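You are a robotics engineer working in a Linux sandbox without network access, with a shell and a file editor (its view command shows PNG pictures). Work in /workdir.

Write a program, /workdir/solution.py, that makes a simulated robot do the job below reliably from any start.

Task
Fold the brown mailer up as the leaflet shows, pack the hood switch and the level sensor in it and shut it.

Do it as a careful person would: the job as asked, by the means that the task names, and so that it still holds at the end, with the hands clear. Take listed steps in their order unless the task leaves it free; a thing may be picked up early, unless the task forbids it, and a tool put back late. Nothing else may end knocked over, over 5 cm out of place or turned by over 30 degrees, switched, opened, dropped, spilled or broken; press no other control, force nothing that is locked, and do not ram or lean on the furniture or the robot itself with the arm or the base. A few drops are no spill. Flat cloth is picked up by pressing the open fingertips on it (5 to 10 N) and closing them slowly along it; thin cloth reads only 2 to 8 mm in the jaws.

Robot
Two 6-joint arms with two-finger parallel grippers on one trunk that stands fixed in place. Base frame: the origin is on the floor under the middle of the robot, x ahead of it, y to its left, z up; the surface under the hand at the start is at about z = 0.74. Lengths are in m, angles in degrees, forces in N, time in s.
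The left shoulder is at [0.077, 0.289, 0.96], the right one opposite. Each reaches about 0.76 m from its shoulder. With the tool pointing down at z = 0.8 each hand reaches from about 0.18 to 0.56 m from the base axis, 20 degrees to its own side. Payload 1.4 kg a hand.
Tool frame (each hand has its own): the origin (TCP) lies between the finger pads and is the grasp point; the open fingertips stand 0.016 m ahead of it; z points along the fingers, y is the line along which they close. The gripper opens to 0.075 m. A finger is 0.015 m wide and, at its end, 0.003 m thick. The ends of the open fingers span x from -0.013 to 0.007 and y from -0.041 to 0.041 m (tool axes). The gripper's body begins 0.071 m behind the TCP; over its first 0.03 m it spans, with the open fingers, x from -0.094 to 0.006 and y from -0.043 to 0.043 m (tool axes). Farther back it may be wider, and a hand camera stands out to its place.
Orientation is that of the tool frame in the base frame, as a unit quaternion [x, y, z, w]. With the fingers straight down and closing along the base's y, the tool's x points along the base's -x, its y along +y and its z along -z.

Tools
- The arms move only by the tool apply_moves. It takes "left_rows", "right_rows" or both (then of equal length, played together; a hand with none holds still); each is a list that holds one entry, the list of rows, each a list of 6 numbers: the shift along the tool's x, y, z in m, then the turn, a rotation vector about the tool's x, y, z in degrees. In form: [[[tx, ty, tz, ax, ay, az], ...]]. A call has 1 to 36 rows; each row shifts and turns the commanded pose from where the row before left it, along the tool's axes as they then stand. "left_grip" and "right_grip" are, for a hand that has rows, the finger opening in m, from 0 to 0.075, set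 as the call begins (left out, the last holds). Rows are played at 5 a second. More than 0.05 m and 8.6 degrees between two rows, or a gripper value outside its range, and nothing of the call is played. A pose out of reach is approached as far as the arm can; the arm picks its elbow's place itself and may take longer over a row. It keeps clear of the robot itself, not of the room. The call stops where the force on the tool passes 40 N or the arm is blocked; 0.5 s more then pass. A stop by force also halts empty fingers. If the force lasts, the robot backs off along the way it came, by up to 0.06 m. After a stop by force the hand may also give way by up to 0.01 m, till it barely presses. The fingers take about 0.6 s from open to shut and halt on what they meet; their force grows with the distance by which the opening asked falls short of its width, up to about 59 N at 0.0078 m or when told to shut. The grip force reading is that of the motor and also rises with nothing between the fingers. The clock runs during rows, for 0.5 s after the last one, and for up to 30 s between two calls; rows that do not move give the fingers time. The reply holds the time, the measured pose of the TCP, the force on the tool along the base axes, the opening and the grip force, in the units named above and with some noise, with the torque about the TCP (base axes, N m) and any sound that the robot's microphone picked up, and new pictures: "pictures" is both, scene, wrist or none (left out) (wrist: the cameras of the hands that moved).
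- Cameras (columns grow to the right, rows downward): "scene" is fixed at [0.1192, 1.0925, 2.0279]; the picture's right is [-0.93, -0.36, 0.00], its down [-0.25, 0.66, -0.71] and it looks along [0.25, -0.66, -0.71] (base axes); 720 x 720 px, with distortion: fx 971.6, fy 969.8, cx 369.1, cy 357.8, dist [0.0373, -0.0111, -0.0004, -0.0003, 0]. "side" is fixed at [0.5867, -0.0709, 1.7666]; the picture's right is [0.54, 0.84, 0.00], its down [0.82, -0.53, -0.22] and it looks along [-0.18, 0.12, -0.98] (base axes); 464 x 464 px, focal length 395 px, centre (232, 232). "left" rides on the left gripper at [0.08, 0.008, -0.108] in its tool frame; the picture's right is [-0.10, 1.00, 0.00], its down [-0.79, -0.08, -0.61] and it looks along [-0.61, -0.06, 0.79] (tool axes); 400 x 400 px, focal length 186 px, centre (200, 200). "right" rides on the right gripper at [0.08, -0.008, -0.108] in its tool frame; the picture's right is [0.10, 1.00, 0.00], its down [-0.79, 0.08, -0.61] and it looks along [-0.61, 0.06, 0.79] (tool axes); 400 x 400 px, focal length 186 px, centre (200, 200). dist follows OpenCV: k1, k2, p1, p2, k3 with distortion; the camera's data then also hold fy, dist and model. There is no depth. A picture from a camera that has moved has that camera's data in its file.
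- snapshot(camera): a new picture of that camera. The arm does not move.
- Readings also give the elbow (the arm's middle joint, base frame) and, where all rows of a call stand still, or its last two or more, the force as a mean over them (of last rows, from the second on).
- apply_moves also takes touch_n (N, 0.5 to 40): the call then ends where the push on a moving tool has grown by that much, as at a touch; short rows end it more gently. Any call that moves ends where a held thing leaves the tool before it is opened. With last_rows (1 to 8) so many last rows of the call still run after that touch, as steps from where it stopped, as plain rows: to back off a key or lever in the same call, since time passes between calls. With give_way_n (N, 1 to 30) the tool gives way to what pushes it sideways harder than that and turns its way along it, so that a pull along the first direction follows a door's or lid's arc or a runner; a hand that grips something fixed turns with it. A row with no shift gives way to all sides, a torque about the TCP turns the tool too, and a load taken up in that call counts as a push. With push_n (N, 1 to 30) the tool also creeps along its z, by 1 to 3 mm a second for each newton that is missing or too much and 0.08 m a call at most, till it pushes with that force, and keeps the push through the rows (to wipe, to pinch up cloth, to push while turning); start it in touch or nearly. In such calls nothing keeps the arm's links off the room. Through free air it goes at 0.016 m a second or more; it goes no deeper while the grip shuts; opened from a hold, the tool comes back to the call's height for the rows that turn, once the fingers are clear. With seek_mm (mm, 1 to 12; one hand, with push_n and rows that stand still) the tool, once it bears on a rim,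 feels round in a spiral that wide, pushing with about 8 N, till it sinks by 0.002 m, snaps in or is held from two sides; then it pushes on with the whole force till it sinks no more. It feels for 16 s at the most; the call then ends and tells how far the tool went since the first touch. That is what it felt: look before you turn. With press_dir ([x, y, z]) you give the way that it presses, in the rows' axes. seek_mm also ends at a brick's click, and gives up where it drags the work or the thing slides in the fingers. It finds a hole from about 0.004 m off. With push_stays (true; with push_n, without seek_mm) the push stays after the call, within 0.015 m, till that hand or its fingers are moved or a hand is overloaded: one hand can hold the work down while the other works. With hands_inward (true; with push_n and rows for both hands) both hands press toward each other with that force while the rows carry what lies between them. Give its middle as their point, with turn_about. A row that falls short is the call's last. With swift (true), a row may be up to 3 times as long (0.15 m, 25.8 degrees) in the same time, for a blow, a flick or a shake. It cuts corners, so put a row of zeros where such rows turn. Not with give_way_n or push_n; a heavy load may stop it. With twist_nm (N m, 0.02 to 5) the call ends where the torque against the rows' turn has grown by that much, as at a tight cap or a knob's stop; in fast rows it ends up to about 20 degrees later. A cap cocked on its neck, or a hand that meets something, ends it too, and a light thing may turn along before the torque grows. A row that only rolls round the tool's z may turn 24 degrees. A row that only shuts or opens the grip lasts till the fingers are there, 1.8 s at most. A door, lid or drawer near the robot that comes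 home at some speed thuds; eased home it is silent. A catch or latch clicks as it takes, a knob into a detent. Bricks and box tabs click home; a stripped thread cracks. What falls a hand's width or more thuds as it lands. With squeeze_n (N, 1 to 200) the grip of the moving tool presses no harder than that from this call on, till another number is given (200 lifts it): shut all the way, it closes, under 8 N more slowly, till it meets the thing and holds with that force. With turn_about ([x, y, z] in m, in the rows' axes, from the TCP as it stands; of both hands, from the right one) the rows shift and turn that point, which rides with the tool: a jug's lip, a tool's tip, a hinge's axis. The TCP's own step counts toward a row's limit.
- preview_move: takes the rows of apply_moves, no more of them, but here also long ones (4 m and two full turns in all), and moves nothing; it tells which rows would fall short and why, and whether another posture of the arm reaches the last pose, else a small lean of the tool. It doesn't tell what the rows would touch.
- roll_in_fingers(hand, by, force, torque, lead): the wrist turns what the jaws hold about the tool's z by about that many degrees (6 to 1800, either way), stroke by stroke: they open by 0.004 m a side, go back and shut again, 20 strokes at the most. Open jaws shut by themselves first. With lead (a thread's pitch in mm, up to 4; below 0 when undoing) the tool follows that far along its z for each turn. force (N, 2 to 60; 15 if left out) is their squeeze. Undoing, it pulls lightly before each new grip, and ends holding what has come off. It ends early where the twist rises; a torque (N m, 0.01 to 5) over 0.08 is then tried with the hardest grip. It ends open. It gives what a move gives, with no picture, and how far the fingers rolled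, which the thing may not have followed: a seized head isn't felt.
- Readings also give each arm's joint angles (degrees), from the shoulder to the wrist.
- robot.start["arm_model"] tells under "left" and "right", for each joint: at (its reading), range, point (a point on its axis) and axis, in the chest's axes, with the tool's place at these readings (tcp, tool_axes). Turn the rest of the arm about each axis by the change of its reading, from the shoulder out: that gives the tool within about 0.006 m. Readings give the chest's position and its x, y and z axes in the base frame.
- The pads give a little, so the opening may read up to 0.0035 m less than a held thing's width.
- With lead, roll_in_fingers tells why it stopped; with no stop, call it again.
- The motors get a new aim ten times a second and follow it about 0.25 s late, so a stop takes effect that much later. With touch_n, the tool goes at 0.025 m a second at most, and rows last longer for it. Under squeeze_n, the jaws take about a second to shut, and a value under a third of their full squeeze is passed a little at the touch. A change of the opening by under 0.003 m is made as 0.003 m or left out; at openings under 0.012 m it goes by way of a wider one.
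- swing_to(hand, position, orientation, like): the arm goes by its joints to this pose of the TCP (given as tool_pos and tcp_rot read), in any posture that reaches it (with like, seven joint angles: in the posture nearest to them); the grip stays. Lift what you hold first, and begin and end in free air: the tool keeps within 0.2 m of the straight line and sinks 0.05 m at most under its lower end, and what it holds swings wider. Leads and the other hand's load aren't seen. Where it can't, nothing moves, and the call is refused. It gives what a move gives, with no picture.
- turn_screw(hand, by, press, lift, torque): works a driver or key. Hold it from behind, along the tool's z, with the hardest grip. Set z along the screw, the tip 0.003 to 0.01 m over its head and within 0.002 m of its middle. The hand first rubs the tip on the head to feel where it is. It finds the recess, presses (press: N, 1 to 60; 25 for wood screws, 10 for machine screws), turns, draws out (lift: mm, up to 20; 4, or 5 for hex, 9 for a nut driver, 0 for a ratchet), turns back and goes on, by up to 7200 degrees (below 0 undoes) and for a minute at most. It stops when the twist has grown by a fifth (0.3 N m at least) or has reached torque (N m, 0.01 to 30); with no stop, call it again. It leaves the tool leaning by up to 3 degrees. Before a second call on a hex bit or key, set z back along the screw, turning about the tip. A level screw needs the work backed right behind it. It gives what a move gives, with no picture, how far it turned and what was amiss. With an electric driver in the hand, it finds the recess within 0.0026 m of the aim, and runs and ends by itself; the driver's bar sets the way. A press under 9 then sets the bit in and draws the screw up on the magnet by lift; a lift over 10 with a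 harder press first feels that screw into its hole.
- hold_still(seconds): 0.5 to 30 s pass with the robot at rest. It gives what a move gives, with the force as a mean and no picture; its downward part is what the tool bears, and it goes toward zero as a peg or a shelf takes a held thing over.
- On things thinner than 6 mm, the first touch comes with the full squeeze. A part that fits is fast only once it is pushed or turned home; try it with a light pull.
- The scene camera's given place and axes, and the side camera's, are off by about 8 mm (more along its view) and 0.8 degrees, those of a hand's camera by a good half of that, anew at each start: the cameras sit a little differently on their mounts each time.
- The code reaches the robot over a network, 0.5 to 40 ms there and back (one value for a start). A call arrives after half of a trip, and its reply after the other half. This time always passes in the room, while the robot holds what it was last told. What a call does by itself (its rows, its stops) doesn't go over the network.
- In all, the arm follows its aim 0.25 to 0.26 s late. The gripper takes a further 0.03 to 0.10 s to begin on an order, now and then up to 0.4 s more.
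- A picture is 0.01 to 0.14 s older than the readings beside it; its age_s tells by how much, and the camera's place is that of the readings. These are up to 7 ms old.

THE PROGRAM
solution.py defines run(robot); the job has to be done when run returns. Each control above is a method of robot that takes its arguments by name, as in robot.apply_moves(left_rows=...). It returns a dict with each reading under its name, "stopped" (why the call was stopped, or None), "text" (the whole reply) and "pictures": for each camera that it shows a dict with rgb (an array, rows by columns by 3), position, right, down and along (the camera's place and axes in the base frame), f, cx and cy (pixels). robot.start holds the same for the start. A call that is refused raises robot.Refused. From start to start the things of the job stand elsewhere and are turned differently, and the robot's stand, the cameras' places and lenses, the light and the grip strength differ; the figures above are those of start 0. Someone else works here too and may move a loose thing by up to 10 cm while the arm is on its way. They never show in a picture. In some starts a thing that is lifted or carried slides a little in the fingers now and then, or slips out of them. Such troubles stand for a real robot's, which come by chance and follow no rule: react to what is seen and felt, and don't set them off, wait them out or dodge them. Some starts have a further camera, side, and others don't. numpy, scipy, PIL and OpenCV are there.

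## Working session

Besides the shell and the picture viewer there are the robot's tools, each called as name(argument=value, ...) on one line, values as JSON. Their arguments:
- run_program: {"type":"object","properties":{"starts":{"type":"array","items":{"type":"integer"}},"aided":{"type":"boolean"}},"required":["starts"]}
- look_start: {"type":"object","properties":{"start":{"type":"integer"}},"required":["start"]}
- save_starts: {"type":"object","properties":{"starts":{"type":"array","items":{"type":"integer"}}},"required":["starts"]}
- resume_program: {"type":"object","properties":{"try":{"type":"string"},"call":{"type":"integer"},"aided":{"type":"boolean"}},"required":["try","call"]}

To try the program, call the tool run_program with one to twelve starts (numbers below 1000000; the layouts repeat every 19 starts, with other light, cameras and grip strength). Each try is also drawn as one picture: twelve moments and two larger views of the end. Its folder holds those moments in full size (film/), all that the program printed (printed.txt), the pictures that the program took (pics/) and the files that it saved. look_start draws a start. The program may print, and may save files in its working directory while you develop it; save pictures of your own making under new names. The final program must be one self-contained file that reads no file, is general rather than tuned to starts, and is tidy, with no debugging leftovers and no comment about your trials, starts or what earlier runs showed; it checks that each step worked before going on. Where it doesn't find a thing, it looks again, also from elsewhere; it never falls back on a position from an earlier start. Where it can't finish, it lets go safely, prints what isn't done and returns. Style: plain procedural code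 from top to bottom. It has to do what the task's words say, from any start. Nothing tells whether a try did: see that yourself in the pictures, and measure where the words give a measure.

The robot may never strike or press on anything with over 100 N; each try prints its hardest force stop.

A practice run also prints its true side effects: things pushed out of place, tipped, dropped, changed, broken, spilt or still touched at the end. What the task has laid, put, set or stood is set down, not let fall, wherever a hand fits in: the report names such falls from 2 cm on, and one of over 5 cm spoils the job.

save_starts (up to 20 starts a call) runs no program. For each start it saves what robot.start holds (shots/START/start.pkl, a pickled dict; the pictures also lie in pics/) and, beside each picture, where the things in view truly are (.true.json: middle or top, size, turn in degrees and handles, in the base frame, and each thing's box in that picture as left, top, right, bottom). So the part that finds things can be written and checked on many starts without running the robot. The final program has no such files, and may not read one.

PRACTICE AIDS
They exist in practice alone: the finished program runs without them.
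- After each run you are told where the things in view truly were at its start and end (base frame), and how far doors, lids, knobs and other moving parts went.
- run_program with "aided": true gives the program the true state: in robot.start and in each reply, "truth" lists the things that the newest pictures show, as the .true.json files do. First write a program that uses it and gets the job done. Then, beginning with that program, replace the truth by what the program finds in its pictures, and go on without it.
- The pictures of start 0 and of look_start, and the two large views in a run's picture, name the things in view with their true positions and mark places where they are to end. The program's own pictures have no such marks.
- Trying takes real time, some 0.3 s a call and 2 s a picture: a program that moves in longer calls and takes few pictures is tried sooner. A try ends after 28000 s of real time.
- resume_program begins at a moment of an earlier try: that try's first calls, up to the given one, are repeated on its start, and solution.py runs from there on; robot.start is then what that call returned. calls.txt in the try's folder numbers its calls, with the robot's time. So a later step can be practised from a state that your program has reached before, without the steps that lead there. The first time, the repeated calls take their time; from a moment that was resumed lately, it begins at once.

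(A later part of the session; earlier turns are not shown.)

```bash
cd /workdir && cat src/00_maths.py src/10_arm.py src/20_model.py
```

```text
"""Folds the brown mailer, packs the hood switch and the level sensor in it and shuts it.

Lengths are in m and angles in degrees; only joint angles and rotation vectors are in radians.
The mailer's frame lies on the table under the middle of its base, x toward the lid, y to its left.
"""
from types import SimpleNamespace

import cv2
import numpy as np
from scipy.linalg import block_diag
from scipy.spatial.transform import Rotation

X, Y, Z = np.eye(3)
HANDS = ('left', 'right')
SIDE = {'left': 1, 'right': -1}
OTHER = {'left': 'right', 'right': 'left'}
TABLE = 0.74
DOWN = np.diag([-1.0, 1.0, -1.0])
TIP = np.array([0.003, 0, 0.016])
PALM = np.array([0.006, 0, -0.06])

S = SimpleNamespace()


class Trouble(Exception):
    """A step has gone wrong."""


# ---------------------------------------------------------------- poses

def pose(p=(0, 0, 0), R=np.eye(3)):
    T = np.zeros(np.shape(R)[:-2] + (4, 4))
    T[..., :3, :3], T[..., :3, 3], T[..., 3, 3] = R, p, 1
    return T


def inv(T):
    return pose(-T[:3, :3].T @ T[:3, 3], T[:3, :3].T)


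def tf(T, points):
    return np.asarray(points) @ T[:3, :3].T + T[:3, 3]


def unit(v):
    return v / (np.linalg.norm(v, axis=-1, keepdims=True) + 1e-12)


def cs(a):
    return np.array([np.cos(np.radians(a)), np.sin(np.radians(a))])


def turn(axis, a):
    """Rotation about a unit axis; an array of angles gives an array of rotations."""
    K = np.cross(np.eye(3), axis)
    c, s = cs(a)[..., None, None]
    return np.eye(3) + s * K + (1 - c) * K @ K


def from_vector(w):
    return Rotation.from_rotvec(w).as_matrix()


def about(p, axis, a):
    R = turn(axis, a)
    return pose(p - R @ p, R)


def gap(A, B):
    """Shift and rotation vector that lead from B to A."""
    return np.r_[A[:3, 3] - B[:3, 3], Rotation.from_matrix(A[:3, :3] @ B[:3, :3].T).as_rotvec()]


def moved(T, e):
    return pose(T[:3, 3] + e[:3], from_vector(e[3:]) @ T[:3, :3])


def between(A, B, step=0.048, angle=8.4, least=1):
    """Poses from A (left out) to B, no farther apart than the step and the angle."""
    e = gap(B, A)
    n = int(np.ceil(max(np.linalg.norm(e[:3]) / step, np.degrees(np.linalg.norm(e[3:])) / angle, least, 1)))
    return [moved(A, e * k / n) for k in range(1, n + 1)]


def on_table(x, y, yaw):
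    return pose(np.stack([x, y, TABLE + 0 * x], -1), turn(Z, yaw))


def spot_of(T):
    return np.r_[T[:2, 3], np.degrees(np.arctan2(T[1, 0], T[0, 0]))]


def lean(*parts):
    """Direction of a tool that leans from upright toward each (direction, angle)."""
    return unit(-Z - sum(d * np.tan(np.radians(a)) for d, a in parts))


def facing(z, y, camera):
    """Tool axes: fingers along z, closing along y, the hand's camera toward that side."""
    y = unit(y) * np.sign(np.cross(y, z) @ camera)
    return np.c_[np.cross(y, unit(z)), y, unit(z)]


def tool_at(p, R, tip=TIP):
    return pose(p - R @ tip, R)


def finger(R, toward, width, x=0.004):
    """Tip of the finger that lies toward that direction, in the tool's axes."""
    return np.array([x, np.sign(R[:, 1] @ toward) * width / 2, TIP[2]])
# ---------------------------------------------------------------- arms

# The left arm with its joints at STRAIGHT; the right arm is its mirror image.
STRAIGHT = np.radians([0, 0, 90, 0, 90, 0])
LINKS = np.array([[0.06, 0.3, 0.96], [0.02, 0, 0], [0, 0, 0.264], [0.245, 0, 0.06], [0.074, 0, 0], [0, 0, 0]])
AXES = (-Z, Y, Y, Y, Z, -X)
WRIST = np.array([-0.044, 0, -0.1663])
LIMITS = np.radians([[-148, -88, 28, -88, 2, -118], [173, 118, 175, 88, 178, 118]])
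STIFFNESS = np.array([80, 80, 80, 10, 10, 10.0])
BACKLASH = np.radians([0.19, 0.09, 0.02, 0.07, 0.13, 0.09])
USUAL_ERRORS = np.array([0.3, 0.12, 0.15, 2.5, 1.2, 2.3, 1.2, 3, 0.8, 0.2, 0.2, 0.05, 0.6, 0.6, 0.6, 0.5, 0.5, 0.5])
PARK = {hand: pose([0.3, SIDE[hand] * 0.36, 0.97], DOWN) for hand in HANDS}


def mirrored(hand, T):
    m = np.array([1, SIDE[hand], 1, 1])
    return T * m * m[:, None]


def links(hand, q):
    """Frames of the six joints and of the tool."""
    frames = [np.eye(4)]
    for i in range(6):
        frames.append(frames[-1] @ pose(LINKS[i], turn(AXES[i], np.degrees(q[..., i] - STRAIGHT[i]))))
    frames.append(frames[-1] @ pose(R=turn(Y, 90)) @ pose(-WRIST))
    return [mirrored(hand, T) for T in frames[1:]]


def fk(hand, q):
    return links(hand, q)[-1]


def jacobian(hand, q):
    frames = links(hand, q)
    axes = np.array([T[:3, :3] @ (a * [SIDE[hand], 1, SIDE[hand]]) for T, a in zip(frames, AXES)])
    arms = np.array([frames[-1][:3, 3] - T[:3, 3] for T in frames[:-1]])
    return np.c_[np.cross(axes, arms), axes].T


def ik(hand, T):
    """Joint angles for one pose or many; out of reach, the elbow is given as overstretched."""
    T = mirrored(hand, T)
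    w = T[..., :3, 3] + T[..., :3, :3] @ WRIST - LINKS[0]
    bearing = np.arctan2(w[..., 1], w[..., 0])
    R = turn(Z, -np.degrees(bearing)) @ T[..., :3, :3]
    pitch = np.arctan2(-R[..., 2, 2], R[..., 0, 2])
    under = -np.sin(pitch)[..., None] * R[..., 0, :] - np.cos(pitch)[..., None] * R[..., 2, :]
    out = np.hypot(w[..., 0], w[..., 1]) - LINKS[1, 0] - LINKS[4, 0] * np.cos(pitch)
    up = w[..., 2] + LINKS[4, 0] * np.sin(pitch)
    far, upper, lower = np.hypot(out, up), LINKS[2, 2], np.linalg.norm(LINKS[3])
    rise = np.arccos(np.clip((upper ** 2 + far ** 2 - lower ** 2) / (2 * upper * far), -1, 1))
    fall = np.arccos(np.clip((lower ** 2 + far ** 2 - upper ** 2) / (2 * lower * far), -1, 1))
    shoulder = np.arctan2(out, up) - rise
    elbow = np.arctan2(LINKS[3, 2], LINKS[3, 0]) + rise + fall - 10 * np.maximum(far - upper - lower, 0)
    return np.stack([-bearing, shoulder, elbow, pitch - shoulder - elbow + np.pi / 2,
                     np.arccos(np.clip(-R[..., 1, 2], -1, 1)), np.arctan2(under[..., 1], under[..., 0])], -1)


def spare(q):
    """Degrees that are left to the nearest joint stop."""
    return np.degrees(np.minimum(q - LIMITS[0], LIMITS[1] - q).min(-1))


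def burdens(q):
    """A measure of the torque that the arm's own weight puts on each joint."""
    frames = links('left', q)
    elbow, wrist, palm = frames[2][:3, 3], frames[3][:3, 3], tf(frames[-1], [-0.04, 0, -0.1])

    def lever(j, p):
        return np.cross(p - frames[j][:3, 3], frames[j][:3, :3] @ AXES[j])[2]

    return np.array([0, 0.9 * lever(1, elbow) + 0.8 * lever(1, wrist) + 1.2 * lever(1, palm),
                     0.8 * lever(2, wrist) + 1.2 * lever(2, palm), 4 * lever(3, palm), 4 * lever(4, palm), 0])


def friction(q):
    """How far each joint trails its aim: the half width and the middle of its dead band."""
    burden = burdens(q)
    width = abs(burden) * [0, 1.25, 1, 1, 1, 0] + [0.44, 0.5, 0.6, 1.15, 1.03, 0.95]
    return np.radians(width), np.radians([0, -0.1 - 0.15 * burden[1], -0.18, 0, 0, 0])


def sag(q):
    return np.radians(burdens(q) * [0, 0.54, 0, 1.5, 1.4, 0])


def true_pose(hand, q):
    """Where the tool really is when its motors read q."""
    return S.stand[hand] @ fk(hand, q + S.offset[hand] + sag(q))


def reading_for(hand, T):
    """The motor angles, sag aside, that put the tool at one pose or many."""
    return ik(hand, inv(S.stand[hand]) @ T) - S.offset[hand]


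def adjust(hand, errors):
    """Sets an arm's calibration from its errors, counted in their usual sizes.

    The readings make up for an offset of the wrist's pitch by a fixed shift.
    """
    offset, shift, tilt, seat, aim = np.split(errors * USUAL_ERRORS, [6, 9, 12, 15])
    side = np.array([1, SIDE[hand], 1])
    shift = (shift + offset[3] * np.array([4.2, -0.4, -0.65]) + [-1, 1.8, -0.4]) * side / 1000
    tilt = from_vector(np.radians(tilt + [-0.13 * SIDE[hand], -1, 0]))
    S.errors[hand] = errors
    S.offset[hand] = np.radians(offset + [0, 0.5, -0.1, 0, 0, 0])
    S.stand[hand] = tool_at(LINKS[0] * side + shift, tilt, LINKS[0] * side)
    S.mount[hand] = tool_at(TIP + seat / 1000, from_vector(np.radians(aim))) @ S.seat[hand]


def read_pose(reply, hand):
    return pose(reply[hand + '_tool_pos'], Rotation.from_quat(reply[hand + '_tcp_rot']).as_matrix())


def camera_pose(picture):
    axes = np.c_[picture['right'], picture['down'], picture['along']]
    return pose(picture['position'], Rotation.from_matrix(axes).as_matrix())


def take(reply):
    S.reply = reply
    S.clicks += 'click' in str(reply.get('heard'))
    for hand in HANDS:
        S.read[hand] = ik(hand, read_pose(reply, hand))
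        S.lag[hand] = ik(hand, S.command[hand]) - S.read[hand]
        width, middle = friction(S.read[hand])
        S.slack[hand] = -BACKLASH * np.clip((S.lag[hand] - middle) / width, -1, 1)


def begin(robot):
    S.robot, S.clicks, S.holds = robot, 0, dict.fromkeys(HANDS)
    S.read, S.lag, S.slack, S.errors, S.offset, S.stand, S.mount = ({} for _ in range(7))
    S.command = {hand: read_pose(robot.start, hand) for hand in HANDS}
    S.load = {hand: np.zeros(6) for hand in HANDS}
    S.seat = {hand: inv(S.command[hand]) @ camera_pose(robot.start['pictures'][hand]) for hand in HANDS}
    for hand in HANDS:
        adjust(hand, 0 * USUAL_ERRORS)
    take(robot.start)


def joints(hand):
    return S.read[hand] + S.slack[hand]


def tool(hand):
    return true_pose(hand, joints(hand))


def opening(hand):
    return S.reply[hand + '_gripper_width']


def row(A, B):
    e = gap(inv(A) @ B, np.eye(4))
    return np.r_[e[:3], np.degrees(e[3:])].tolist()


def play(plan, **options):
    """Commands these poses, one a row. A stop drops the commands of both hands, so they are given anew."""
    stops = 0
    while any(plan.values()):
        n = max(map(len, plan.values()))
        whole = {hand: plan.get(hand) or [S.command[hand]] for hand in HANDS}
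        whole = {hand: way + way[-1:] * (n - len(way)) for hand, way in whole.items()}
        rows = {hand + '_rows': [list(map(row, [S.command[hand]] + whole[hand], whole[hand][:36]))] for hand in plan}
        reply = S.robot.apply_moves(**rows, **options)
        stopped, short = reply['stopped'], 'out of reach' in reply['text']
        for hand in HANDS if stopped else plan:
            S.command[hand] = read_pose(reply, hand) if stopped or short else whole[hand][:36][-1]
        take(reply)
        stops += bool(stopped)
        if short or stops > 5 or (stopped and 'left the tool' not in stopped):
            S.load = {hand: np.zeros(6) for hand in HANDS}
            raise Trouble(stopped or 'a pose was out of reach')
        if stopped:
            done = min(int(stopped.split('row ')[1].split()[0]), n) - 1 if 'row ' in stopped else 0
            plan = {hand: between(S.command[hand], way[done]) + way[done + 1:] for hand, way in whole.items()}
        else:
            plan = {hand: whole[hand][36:] for hand in plan}


def aims(hand, way, step, angle):
    """Commands that take the soft arm along the way, a list of poses or of (pose, wrench)."""
    q, bore = joints(hand), S.load[hand]
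    width, middle = friction(q)
    heading = np.clip((S.lag[hand] - middle - jacobian(hand, q).T @ bore / STIFFNESS) / width, -1, 1)
    here, commands = tool(hand), [S.command[hand]]
    for place in way:
        there, wrench = place if isinstance(place, tuple) else (place, np.zeros(6))
        poses = between(here, there, step, angle, np.linalg.norm(wrench - bore) / 3)
        for i, T in enumerate(poses):
            wanted = reading_for(hand, T)
            change = wanted - sag(wanted) - q
            q = q + change
            if spare(q) < -12 or abs(change).max() > 1:
                raise Trouble('the %s hand cannot reach a pose' % hand)
            heading += np.clip(abs(change) / 0.002, 0, 1) * (np.sign(change) - heading)
            width, middle = friction(q)
            strain = jacobian(hand, q).T @ (bore + (wrench - bore) * (i + 1) / len(poses)) / STIFFNESS
            aim = q + middle + (width + BACKLASH) * heading + strain
            commands += between(commands[-1], fk(hand, np.clip(aim, *LIMITS)))
        here, bore = there, wrench
    S.load[hand] = bore
    return commands[1:]


def move(ways, step=0.04, angle=8, rest=0, width=None, squeeze=None):
    """Moves the hands along their ways; rest is the number of still rows at the end."""
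    plan = {hand: aims(hand, way, step, angle) for hand, way in ways.items()}
    options = {} if width is None else {hand + '_grip': width for hand in plan}
    if squeeze:
        options['squeeze_n'] = squeeze
    play({hand: commands + commands[-1:] * rest for hand, commands in plan.items()}, **options)


def park(hand):
    if np.linalg.norm(gap(tool(hand), PARK[hand])[:3]) > 0.03:
        move({hand: [PARK[hand]]})


def grip(hand, width=0, rows=2, squeeze=200):
    play({hand: [S.command[hand]] * rows}, squeeze_n=squeeze, **{hand + '_grip': width})


def let_go(hand, width, rows=2):
    """Takes the load off the arm and opens the fingers where they stand."""
    T = fk(hand, S.read[hand] + friction(joints(hand))[1])
    S.load[hand] = np.zeros(6)
    play({hand: between(S.command[hand], T) + [T] * rows}, squeeze_n=200, **{hand + '_grip': min(width, 0.075)})


def wait(seconds):
    take(S.robot.hold_still(seconds=seconds))
# ---------------------------------------------------------------- the mailer and the hands as shapes

CARD = 0.0028
MID = CARD / 2


def both_sides(half):
    return half + [(u, -v) for u, v in half[::-1] if v]


# name: parent, direction away from the hinge, the hinge's place along it, outline in mm on the flat blank.
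# The base has a hinge too: the mailer tips about its rear edge.
PANELS = {
    'base': (None, -X, -0.05, both_sides([(-49, 88), (49, 88)])),
    'front': ('base', -X, 0.049, both_sides([(-93, 0), (-95, 6), (-99, 10), (-104.2, 11.3), (-104.2, 85), (-49, 85)])),
    'back': ('base', X, 0.049, both_sides([(49, 85), (104.2, 85)])),
    'lid': ('back', X, 0.1042, both_sides([(104.2, 77), (198, 77)])),
    'tuck': ('lid', X, 0.198, both_sides([(198, 73), (228, 72.7), (238, 69.7), (245, 62.5), (247.7, 52)])),
}
EAR = [(52.3, 85), (52.3, 127), (56, 130.3), (86.5, 130.3), (101, 105), (102.3, 85)]
for _side, _sign in SIDE.items():
    for _name, _parent, _hinge, _outline in (
            ('front ear', 'front', 0.085, [(-u, v) for u, v in EAR[::-1]]),
            ('back ear', 'back', 0.085, EAR),
            ('wing', 'lid', 0.077,
             [(107, 77), (110.5, 90), (118, 101.5), (130, 113), (147, 123.5), (176, 123.5), (191.5, 77)]),
            ('outer', 'base', 0.0882, [(-50.3, 88.2), (-50.3, 143.2), (50.3, 143.2), (50.3, 88.2)]),
            ('top', _side + ' outer', 0.1432, [(-46.2, 143.2), (-46.2, 150.2), (46.2, 150.2), (46.2, 143.2)]),
            ('inner', _side + ' top', 0.1502,
             [(-46, 150.2), (-43.5, 204), (-9, 204), (-8, 207), (8, 207), (9, 204), (43.5, 204), (46, 150.2)])):
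        PANELS[_side + ' ' + _name] = (_parent, _sign * Y, _hinge, [(u, _sign * v) for u, v in _outline[::_sign]])
NAMES = list(PANELS)
OUTLINES = {name: np.array([(u, v, 0) for u, v in panel[3]]) / 1000 + Z * MID for name, panel in PANELS.items()}
HINGES = {name: (away * place + Z * MID, np.cross(away, Z)) for name, (_, away, place, _) in PANELS.items()}


def panel(name, angles):
    """Where the panel of the flat blank has gone, in the mailer's frame."""
    if name is None:
        return np.eye(4)
    return panel(PANELS[name][0], angles) @ about(*HINGES[name], angles.get(name, 0))


def panel_at(name, a):
    return panel(name, {**S.angles, name: a})


def block(xs, ys, zs):
    return np.array([(x, y, z) for x in xs for y in ys for z in zs])


def hand_blocks(width):
    """Corners of the convex parts of a hand, in the tool's axes: fingers, body, wrist, camera and its stalk."""
    fingers = [np.vstack([block((back, 0.007), (s * width / 2, s * (width / 2 + thick)), (z,))
                          for z, back, thick in part])
               for s in (-1, 1) for part in (((0.016, -0.003, 0.003), (-0.026, -0.042, 0.012)),
                                             ((-0.026, -0.042, 0.012), (-0.05, -0.09, 0.028), (-0.071, -0.09, 0.028)))]
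    return fingers + [block((-0.094, 0.006), (-0.048, 0.048), (-0.06, -0.09)),
                      block((-0.08, -0.008), (-0.036, 0.036), (-0.09, -0.205)),
                      block((0.065, 0.1), (-0.022, 0.022), (-0.095, -0.128)),
                      block((-0.01, 0.07), (-0.012, 0.012), (-0.11, -0.135))]
```

```bash
cd /workdir && cat src/30_sight.py src/40_calibrate.py src/45_room.py
```

```text
# ---------------------------------------------------------------- pictures

def as_view(camera, picture):
    """A picture with its lens and the hands as they stand."""
    return SimpleNamespace(
        camera=camera, rgb=picture['rgb'], pose=camera_pose(picture),
        focal=np.array([picture['f'], picture.get('fy') or picture['f']]),
        centre=np.array([picture['cx'], picture['cy']]) - 0.5,
        joints={hand: joints(hand) for hand in HANDS},
        openings={hand: opening(hand) for hand in HANDS})


def snap(camera):
    return as_view(camera, S.robot.snapshot(camera=camera)['pictures'][camera])


def hand_in(view, hand):
    return true_pose(hand, view.joints[hand])


def pixels(view, points):
    """Where points of the room show in the picture."""
    points = tf(inv(view.pose), points)
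    return points[..., :2] / np.maximum(points[..., 2:], 0.004) * view.focal + view.centre


def rays(view, places):
    flat = (places - view.centre) / view.focal
    return np.concatenate([flat, np.ones_like(flat[..., :1])], -1) @ view.pose[:3, :3].T


def sample(image, places, outside=0.0):
    """The image's values at a table of pixel places."""
    return cv2.remap(image, np.float32(np.clip(places, -9, 2000)), None, cv2.INTER_LINEAR, borderValue=(outside,) * 3)


def develop(view):
    """Works out the camera's pose and the layers that the searches read."""
    if view.camera in HANDS:
        view.pose = hand_in(view, view.camera) @ S.mount[view.camera]
    hidden = np.zeros(view.rgb.shape[:2], np.uint8)
    for hand in HANDS:
        T = hand_in(view, hand)
        for corners in hand_blocks(view.openings[hand])[:6 if hand == view.camera else 8]:
            corners = tf(T, corners)
            if hand == view.camera or tf(inv(view.pose), corners)[:, 2].min() > 0.02:
                cv2.fillConvexPoly(hidden, cv2.convexHull(np.int32(pixels(view, corners))), 1)
    view.clear = 1 - np.float32(cv2.dilate(hidden, np.ones((7, 7))))
    red, green, blue = cv2.split(cv2.GaussianBlur(np.float32(view.rgb), (0, 0), 0.7) + 5)
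    brown = S.brown.get(view.camera, 0.5)
    view.hue, view.light = np.log(red / blue), np.log((red + green + blue) / 3)
    view.card = np.clip((0.16 - abs(np.minimum(view.hue - brown, (view.hue - brown) / 3))) / 0.08, -view.clear, 1)
    view.pale = np.float32(blue * np.exp(brown) - red)
    return view


def table_grid(xs, ys, z=0.0):
    return np.stack(np.meshgrid(xs, ys, [TABLE + z], indexing='ij'), -1)[:, :, 0]


def learn_brown(views):
    """The card is the reddest large thing in the middle of the table, whatever a camera's cast."""
    middle = table_grid(np.arange(0.2, 0.6, 0.005), np.arange(-0.3, 0.3, 0.005))
    for camera in {view.camera for view in views}:
        hues = np.ravel([sample(develop(view).hue, pixels(view, middle), np.nan)
                         for view in views if view.camera == camera])
        brown = np.nanpercentile(np.r_[hues, 0.5], 94)
        S.brown[camera] = float(np.median(np.r_[hues[abs(hues - brown) < 0.1], brown]))
    return [develop(view) for view in views]


def search(score, middle, spread, count=3000):
    """The best of ever closer random tries, and its score."""
    dice = np.random.default_rng(0)
    middle, spread = np.array(middle), np.array(spread)
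    tries = dice.uniform(-1, 1, (count, len(middle)))
    for width in (0.12, 0.07, 0.04, 0.02, 0.01):
        best = tries[np.argsort(-score(middle + spread * tries))[:10]]
        tries = np.vstack([best, *np.clip(best + width * dice.normal(size=(count // 100,) + best.shape), -1, 1)])
    scores = score(middle + spread * tries)
    return middle + spread * tries[scores.argmax()], scores.max()


def placed(tries, points):
    """The points of a thing that stands on the table at each x, y, yaw."""
    T = on_table(*tries.T)
    return points @ T[:, :3, :3].transpose(0, 2, 1) + T[:, None, :3, 3]


# ---------------------------------------------------------------- seeing the mailer

def blank_map():
    """Which panel lies at each mm of the flat blank."""
    ids = np.full((512, 512), 255, np.uint8)
    for i, name in enumerate(NAMES):
        cv2.fillPoly(ids, [np.int32(np.round(OUTLINES[name][:, 1::-1] * 1000)) + 256], i)
    return ids


def rim_samples():
    """Points along all outlines: the panel, the point and the outward direction."""
    rows = []
    for i, corners in enumerate(OUTLINES.values()):
        following = np.roll(corners, -1, 0)
        up = Z * np.sign(np.cross(corners, following)[:, 2].sum())
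        for a, b in zip(corners, following):
            n = int(np.linalg.norm(b - a) / 0.005)
            rows += [(i, a + (b - a) * (k + 0.5) / n, np.cross(unit(b - a), up)) for k in range(n)]
    return [np.array(column) for column in zip(*rows)]


def hangs_on(name, other):
    return name is not None and (name == other or hangs_on(PANELS[name][0], other))


BLANK = blank_map()
RIM_PANEL, RIM_POINT, RIM_OUT = rim_samples()
HANGS = np.array([[hangs_on(name, other) for other in NAMES] for name in NAMES])


def frames_of(M, angles):
    frames = {None: M}
    for name in NAMES:
        frames[name] = frames[PANELS[name][0]] @ about(*HINGES[name], angles[name])
    return np.array([frames[name] for name in NAMES])


def hits(view, frames, places):
    """The depth at which the ray of each pixel first meets card, and the panel that it meets."""
    start = np.einsum('pji,pj->pi', frames[:, :3, :3], view.pose[:3, 3] - frames[:, :3, 3])[:, None]
    way = rays(view, places) @ frames[:, :3, :3]
    depth = (MID - start[..., 2]) / (way[..., 2] + 1e-9)
    spot = np.int32(np.clip((start + depth[..., None] * way)[..., :2] * 1000 + 256.5, 0, 511))
    depth[(BLANK[spot[..., 0], spot[..., 1]] != np.arange(len(NAMES))[:, None]) | (depth < 0)] = np.inf
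    return depth.min(0), depth.argmin(0)


def outline(view, frames):
    """The edges that should show: panel, point, pixel, direction across, and whether other card lies behind."""
    T = frames[RIM_PANEL]
    point = np.einsum('nij,nj->ni', T[:, :3, :3], RIM_POINT) + T[:, :3, 3]
    out, face = np.einsum('nij,nj->ni', T[:, :3, :3], RIM_OUT), T[:, :3, 2]
    sight = point - view.pose[:3, 3]
    inside = point - 0.0015 * out
    seen = hits(view, frames, pixels(view, inside))[0] > tf(inv(view.pose), inside)[:, 2] - 0.002
    point = point - MID * face * np.sign((sight * face).sum(1) * (sight * out).sum(1))[:, None]
    place = pixels(view, point)
    across = unit(pixels(view, point + 0.001 * np.cross(out, face)) - place)[:, ::-1] * [1, -1]
    across *= np.sign((across * (pixels(view, point + 0.001 * out) - place)).sum(1))[:, None]
    depth, behind = hits(view, frames, place + 3 * across)
    backed = np.isfinite(depth)
    rise = (rays(view, place + 3 * across) * np.minimum(depth, 9)[:, None] - sight) * face
    seen &= ~backed | (abs(rise.sum(1)) > 0.004) | (abs((frames[behind, :3, 2] * face).sum(1)) < 0.9)
    seen &= sample(view.clear, place + np.array([-2, 3])[:, None, None] * across).min(0) > 0.9
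    return SimpleNamespace(panel=RIM_PANEL[seen], point=point[seen], place=place[seen], across=across[seen],
                           backed=backed[seen])


def edge_profiles(view, edges, reach):
    """How much the picture looks like each edge, from 0 to 1, at every half pixel across it."""
    steps = np.arange(-reach - 2.5, reach + 2.6, 0.5)
    places = edges.place[:, None] + steps[:, None] * edges.across[:, None]
    along = (edges.across[:, ::-1] * [1, -1])[:, None]
    layers = cv2.merge([view.card, view.pale, view.light])
    card, pale, light = sum(sample(layers, places + k * along, np.nan) for k in (-1.5, 0, 1.5)).transpose(2, 0, 1) / 3
    border = (pale[:, 7:-3] - pale[:, 3:-7]) / np.exp(light[:, 10:]) * 9 * np.clip(card[:, :-10] - card[:, 10:], 0, 1)
    shade = abs(light[:, 7:-3] - light[:, 3:-7]) * 9 * np.clip(np.minimum(card[:, :-10], card[:, 10:]) + 0.5, 0, 1)
    strength = np.maximum(border, shade * edges.backed[:, None])
    return steps[5:-5], np.nan_to_num(strength)


def measure(view, edges, reach):
    """Offsets in pixels from the edges to where they show, their weights, and their leverage on a twist."""
    steps, strength = edge_profiles(view, edges, np.ceil(np.max(reach)) + 1)
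    before, at, after = strength[:, :-2], strength[:, 1:-1], strength[:, 2:]
    merit = np.tanh(at) * (at >= before) * (at > after) * np.clip(1 - (steps[1:-1] / (np.c_[reach] + 1)) ** 2, 0, 1)
    best = np.arange(len(merit)), merit.argmax(1)
    before, at, after = before[best], at[best], after[best]
    offset = steps[1:-1][best[1]] + np.clip(0.25 * (after - before) / np.maximum(2 * at - before - after, 1e-6), -1, 1)
    weight = np.tanh(at) ** 2 * (merit[best] > 0.1) * np.where(edges.backed, 0.3, 1)
    slope = np.stack([((pixels(view, edges.point + 1e-5 * e) - edges.place) * edges.across).sum(1) * 1e5
                      for e in np.eye(3)], 1)
    return offset, weight, np.c_[slope, np.cross(edges.point, slope)]


def twists(point, axes):
    """One column for a degree about each axis."""
    axes = np.atleast_2d(axes)
    return np.radians(np.c_[np.cross(point, axes), axes]).T


def loose(point, shift, angle):
    return np.c_[np.eye(6, 3) * shift, twists(point, np.eye(3)) * angle]


def solve(views, parts, gone, scale):
    """Robust step of unknowns, counted in their own doubts, that have gone so far already.

    Each view gives (slopes, offsets, weights, leverage), and its camera may be slightly off.
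    """
    wobble = block_diag(*[part[3] @ loose(view.pose[:3, 3], 0.0005, 0.09) for view, part in zip(views, parts)])
    slopes, offset, weight = [np.concatenate([part[k] for part in parts]) for k in range(3)]
    slopes = np.c_[slopes, wobble]
    gone, step = np.r_[gone, np.zeros(wobble.shape[1])], np.zeros(slopes.shape[1])
    for width in scale * np.array([4, 3, 2, 1.5, 1, 1]):
        pull = slopes.T * weight / (width ** 2 + (offset - slopes @ step) ** 2) / 4
        step = np.linalg.solve(pull @ slopes + np.eye(len(step)), pull @ offset - gone)
    return step[:-wobble.shape[1]], (abs(offset - slopes @ step) < 1.5) & (weight > 0.05)


def find_mailer(views, spread):
    """Where the mailer, in the shape that it should have, covers the most card and the least of other things."""
    frames, parts = frames_of(S.M, S.angles), []
    for view in views:
        places = np.stack(np.meshgrid(*[np.arange(-200, 900, 9.0)] * 2), -1).reshape(-1, 2)
        depth = hits(view, frames, places)[0]
        some = np.flatnonzero(np.isfinite(depth))
        some = some[::len(some) // 200 + 1]
        if len(some):
            points = view.pose[:3, 3] + rays(view, places[some]) * depth[some, None]
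            parts.append((view, tf(inv(S.M), points), depth[some] ** 2 / (depth[some] ** 2).sum()))

    def score(tries):
        covered = [sample(view.card, pixels(view, placed(tries, points))) @ share for view, points, share in parts]
        return sum(covered, np.zeros(len(tries))) / len(views)

    best, covered = search(score, spot_of(S.M), spread)
    return on_table(*best), covered


def fit(views, doubts, reaches):
    """Fits the mailer's place and hinges to its edges, within these doubts; tells what share of them fits."""
    sizes = np.r_[0.01, 0.01, 3, [doubts.get(name, 2) for name in NAMES]]
    gone = np.zeros(len(sizes))
    for reach in reaches:
        frames, parts, used = frames_of(S.M, S.angles), [], []
        swings = [twists(tf(T, point), T[:3, :3] @ axis) for (point, axis), T in zip(HINGES.values(), frames)]
        moves = np.hstack([loose(S.M[:3, 3], 1, 1)[:, [0, 1, 5]]] + swings) * sizes
        for view in views:
            edges = outline(view, frames)
            if len(edges.panel):
                offset, weight, leverage = measure(view, edges, reach)
                follows = np.c_[np.ones((len(offset), 3)), HANGS[edges.panel]]
                parts.append((leverage @ moves * follows, offset, weight, leverage))
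                used.append(view)
        if not used:
            return 0
        step, fits = solve(used, parts, gone, reach / 6)
        gone += step
        S.M = on_table(*(spot_of(S.M) + (step * sizes)[:3]))
        S.angles = {name: S.angles[name] + change for name, change in zip(NAMES, (step * sizes)[3:])}
    return fits.mean()
# ---------------------------------------------------------------- calibration on the flat blank

def fingertip(view, side):
    """The pixel of the dark apex on one side of a hand's picture, and how well it stands out."""
    left = 172 + 55 * side
    patch = cv2.resize(np.exp(view.light[135:225, left:left + 60]), None, fx=4, fy=4, interpolation=cv2.INTER_CUBIC)
    dark, bright = np.percentile(patch[-60:], 8), np.median(patch[:120])
    labels, stats = cv2.connectedComponentsWithStats(np.uint8(patch < (dark + bright) / 2))[1:3]
    rows, columns = np.nonzero(labels == np.argmax(stats[:, 4] * (np.arange(len(stats)) > 0)))
    apex = rows < rows.min() + 20
    return np.array([left + columns[apex].mean() / 4, 132 + rows[apex].mean() / 4]) - 0.375


def seat_camera(hand, views):
    """Shifts the camera on its mount so that the open fingertips show where they do."""
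    middles = []
    for view in views:
        a, b = rays(view, np.array([fingertip(view, side) for side in (-1, 1)])) @ hand_in(view, hand)[:3, :3]
        depths = np.linalg.lstsq(np.c_[-a, b], Y * 0.0796, rcond=None)[0]
        if np.linalg.norm(np.c_[-a, b] @ depths - Y * 0.0796) < 0.0025:
            middles.append(np.c_[a, b] @ depths / 2)
    if middles:
        S.seat[hand][:3, 3] = [0.0059, 0, 0.0157] - np.median(middles, 0)
        adjust(hand, S.errors[hand])
    return bool(middles)


def camera_twists(view):
    """How each of the arm's errors moves its camera."""
    hand, errors, columns = view.camera, S.errors[view.camera], []
    unbent = view.joints[hand] + sag(view.joints[hand])
    for nudge in np.eye(len(errors)) / 100:
        adjust(hand, errors + nudge)
        T = S.stand[hand] @ fk(hand, unbent + S.offset[hand]) @ S.mount[hand]
        columns.append(gap(T @ inv(view.pose), np.eye(4)) * 100)
    adjust(hand, errors)
    return np.transpose(columns)


def calibrate(views, reaches):
    """Fits the arms' errors and the blank's place to its outline in all views; tells what share of it fits."""
    views = [view for view in views if len(outline(develop(view), frames_of(S.M, S.angles)).panel) > 30]
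    if not views:
        return 0
    effects = [np.kron(np.array(HANDS) == view.camera, camera_twists(view)) for view in views]
    for reach in reaches:
        frames, parts = frames_of(S.M, S.angles), []
        for view, effect in zip(views, effects):
            offset, weight, leverage = measure(view, outline(develop(view), frames), reach)
            parts.append((leverage @ np.c_[loose(S.M[:3, 3], 0.02, 4)[:, [0, 1, 5]], -effect], offset, weight, leverage))
        step, fits = solve(views, parts, np.r_[0, 0, 0, S.errors['left'], S.errors['right']], reach / 6)
        S.M = on_table(*(spot_of(S.M) + step[:3] * [0.02, 0.02, 4]))
        for hand, own in zip(HANDS, step[3:].reshape(2, -1)):
            adjust(hand, S.errors[hand] + own)
    return fits.mean()
# ---------------------------------------------------------------- the table, the leaflet and the two parts

# Points on the leaflet's page in mm, leftward and upward: on its brown drawings, and on the paper round them.
DRAWN = [(-90, 22), (-140, 22), (-190, 22), (-90, 73), (-140, 73), (-190, 73), (38, 56), (15, 77), (-25, 27),
         (-45, 48), (165, 68), (135, 65), (105, 55), (160, 220), (130, 222), (100, 225)]
PAPER = [(v, h) for v in (-180, -100, 0, 135) for h in (2, 98)] + [(v, h) for v in (-214, -67, 68, 205) for h in (25, 70)]
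SLANT = 30


def like_table(view):
    return (view.hue > S.brown[view.camera] - 0.43) | (view.light > np.log(225))


def find_table(views):
    """The table's outline as rows of an inward normal and an offset."""
    grid = table_grid(np.arange(0.05, 0.9, 0.005), np.arange(-0.75, 0.75, 0.005))
    votes = sum(sample(np.float32(like_table(view) - 0.5) * view.clear, pixels(view, grid)) for view in views)
    top = cv2.morphologyEx(np.uint8(votes > 0), cv2.MORPH_OPEN, np.ones((15, 15)))
    contours = cv2.findContours(top, cv2.RETR_EXTERNAL, cv2.CHAIN_APPROX_SIMPLE)[0]
    columns, rows = cv2.approxPolyDP(cv2.convexHull(max(contours, key=cv2.contourArea)), 1.5, True)[:, 0].T
    corners = grid[rows, columns]
    inward = np.cross(Z, unit(np.roll(corners, -1, 0) - corners))
    inward *= np.sign(((corners.mean(0) - corners) * inward).sum(1))[:, None]
    return inward, (inward * corners).sum(1)


def table_room(points):
    return (points @ S.table[0].T - S.table[1]).min(-1)


def find_leaflet(views):
    left, up = np.transpose(DRAWN + PAPER) / 1000
    points = np.c_[up * cs(SLANT)[1], left, up * cs(SLANT)[0]]
    signs = np.repeat([1, -1], [len(DRAWN), len(PAPER)]) / len(points)
    best, score = search(lambda tries: sum(sample(view.card, pixels(view, placed(tries, points))) @ signs
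                                           for view in views), (0.68, 0, 0), (0.27, 0.5, 45), 12000)
    return on_table(*best), score


def leaflet_room(points):
    u, v, z = np.moveaxis(tf(inv(S.leaflet), points), -1, 0)
    return np.max([z * cs(SLANT)[1] - u * cs(SLANT)[0], abs(v) - 0.21, z - 0.265, u - 0.2], 0)


def ring(length, width):
    """Points round a rectangle on top of a part."""
    steps, ends = np.linspace(-0.5, 0.5, 7), (-0.5, 0.5)
    return np.vstack([block(steps, ends, (1,)), block(ends, steps[1::2], (1,))]) * [length, width, 0.016]


def spot_part(name, view):
    """How plainly and where the switch's black-framed label or the sensor's blue bar shows."""
    dark = name == 'hood switch'
    layer = view.light if dark else 2.5 * np.minimum(view.hue, S.brown[view.camera] - 0.4)
    if not dark:
        layer = np.where(view.light > np.median(view.light) - 0.6, layer, layer.max())

    def contrast(tries):
        def level(length, width, caution=0):
            values = sample(layer, pixels(view, placed(tries, ring(length, width))))
            return values.mean(1) + caution * values.std(1)

        if dark:
            return np.minimum(level(0.029, 0.013, -1), level(0.08, 0.065) + 0.1) - level(0.044, 0.027, 0.6)
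        return level(0.034, 0.018) - level(0.021, 0.006)

    grid = table_grid(np.arange(0.12, 0.8, 0.003), np.arange(-0.7, 0.7, 0.003), 0.016)
    places = pixels(view, grid)
    usable = (sample(view.clear, places) > 0.9) & (table_room(grid) > 0.008) & (leaflet_room(grid) > 0)
    seen = sample(layer, places)
    mark = np.float32(np.clip(np.median(np.r_[seen[usable], 0]) - seen - (0.5 if dark else 0.1), 0, 1) * usable)
    mark = cv2.GaussianBlur(mark, (0, 0), 5 if dark else 2) - cv2.GaussianBlur(mark, (0, 0), 12)
    mark *= cv2.erode(np.uint8(usable), np.ones((9, 9))) / np.linalg.norm(grid - view.pose[:3, 3], axis=-1)
    finds = []
    for _ in range(4):
        p = grid.reshape(-1, 3)[mark.argmax()]
        finds.append(search(contrast, np.r_[p[:2], 0], (0.025, 0.025, 100), 1500))
        mark[np.linalg.norm(grid - p, axis=-1) < 0.05] = -1
    best, plain = max(finds, key=lambda find: find[1])
    return plain, on_table(*best)
```

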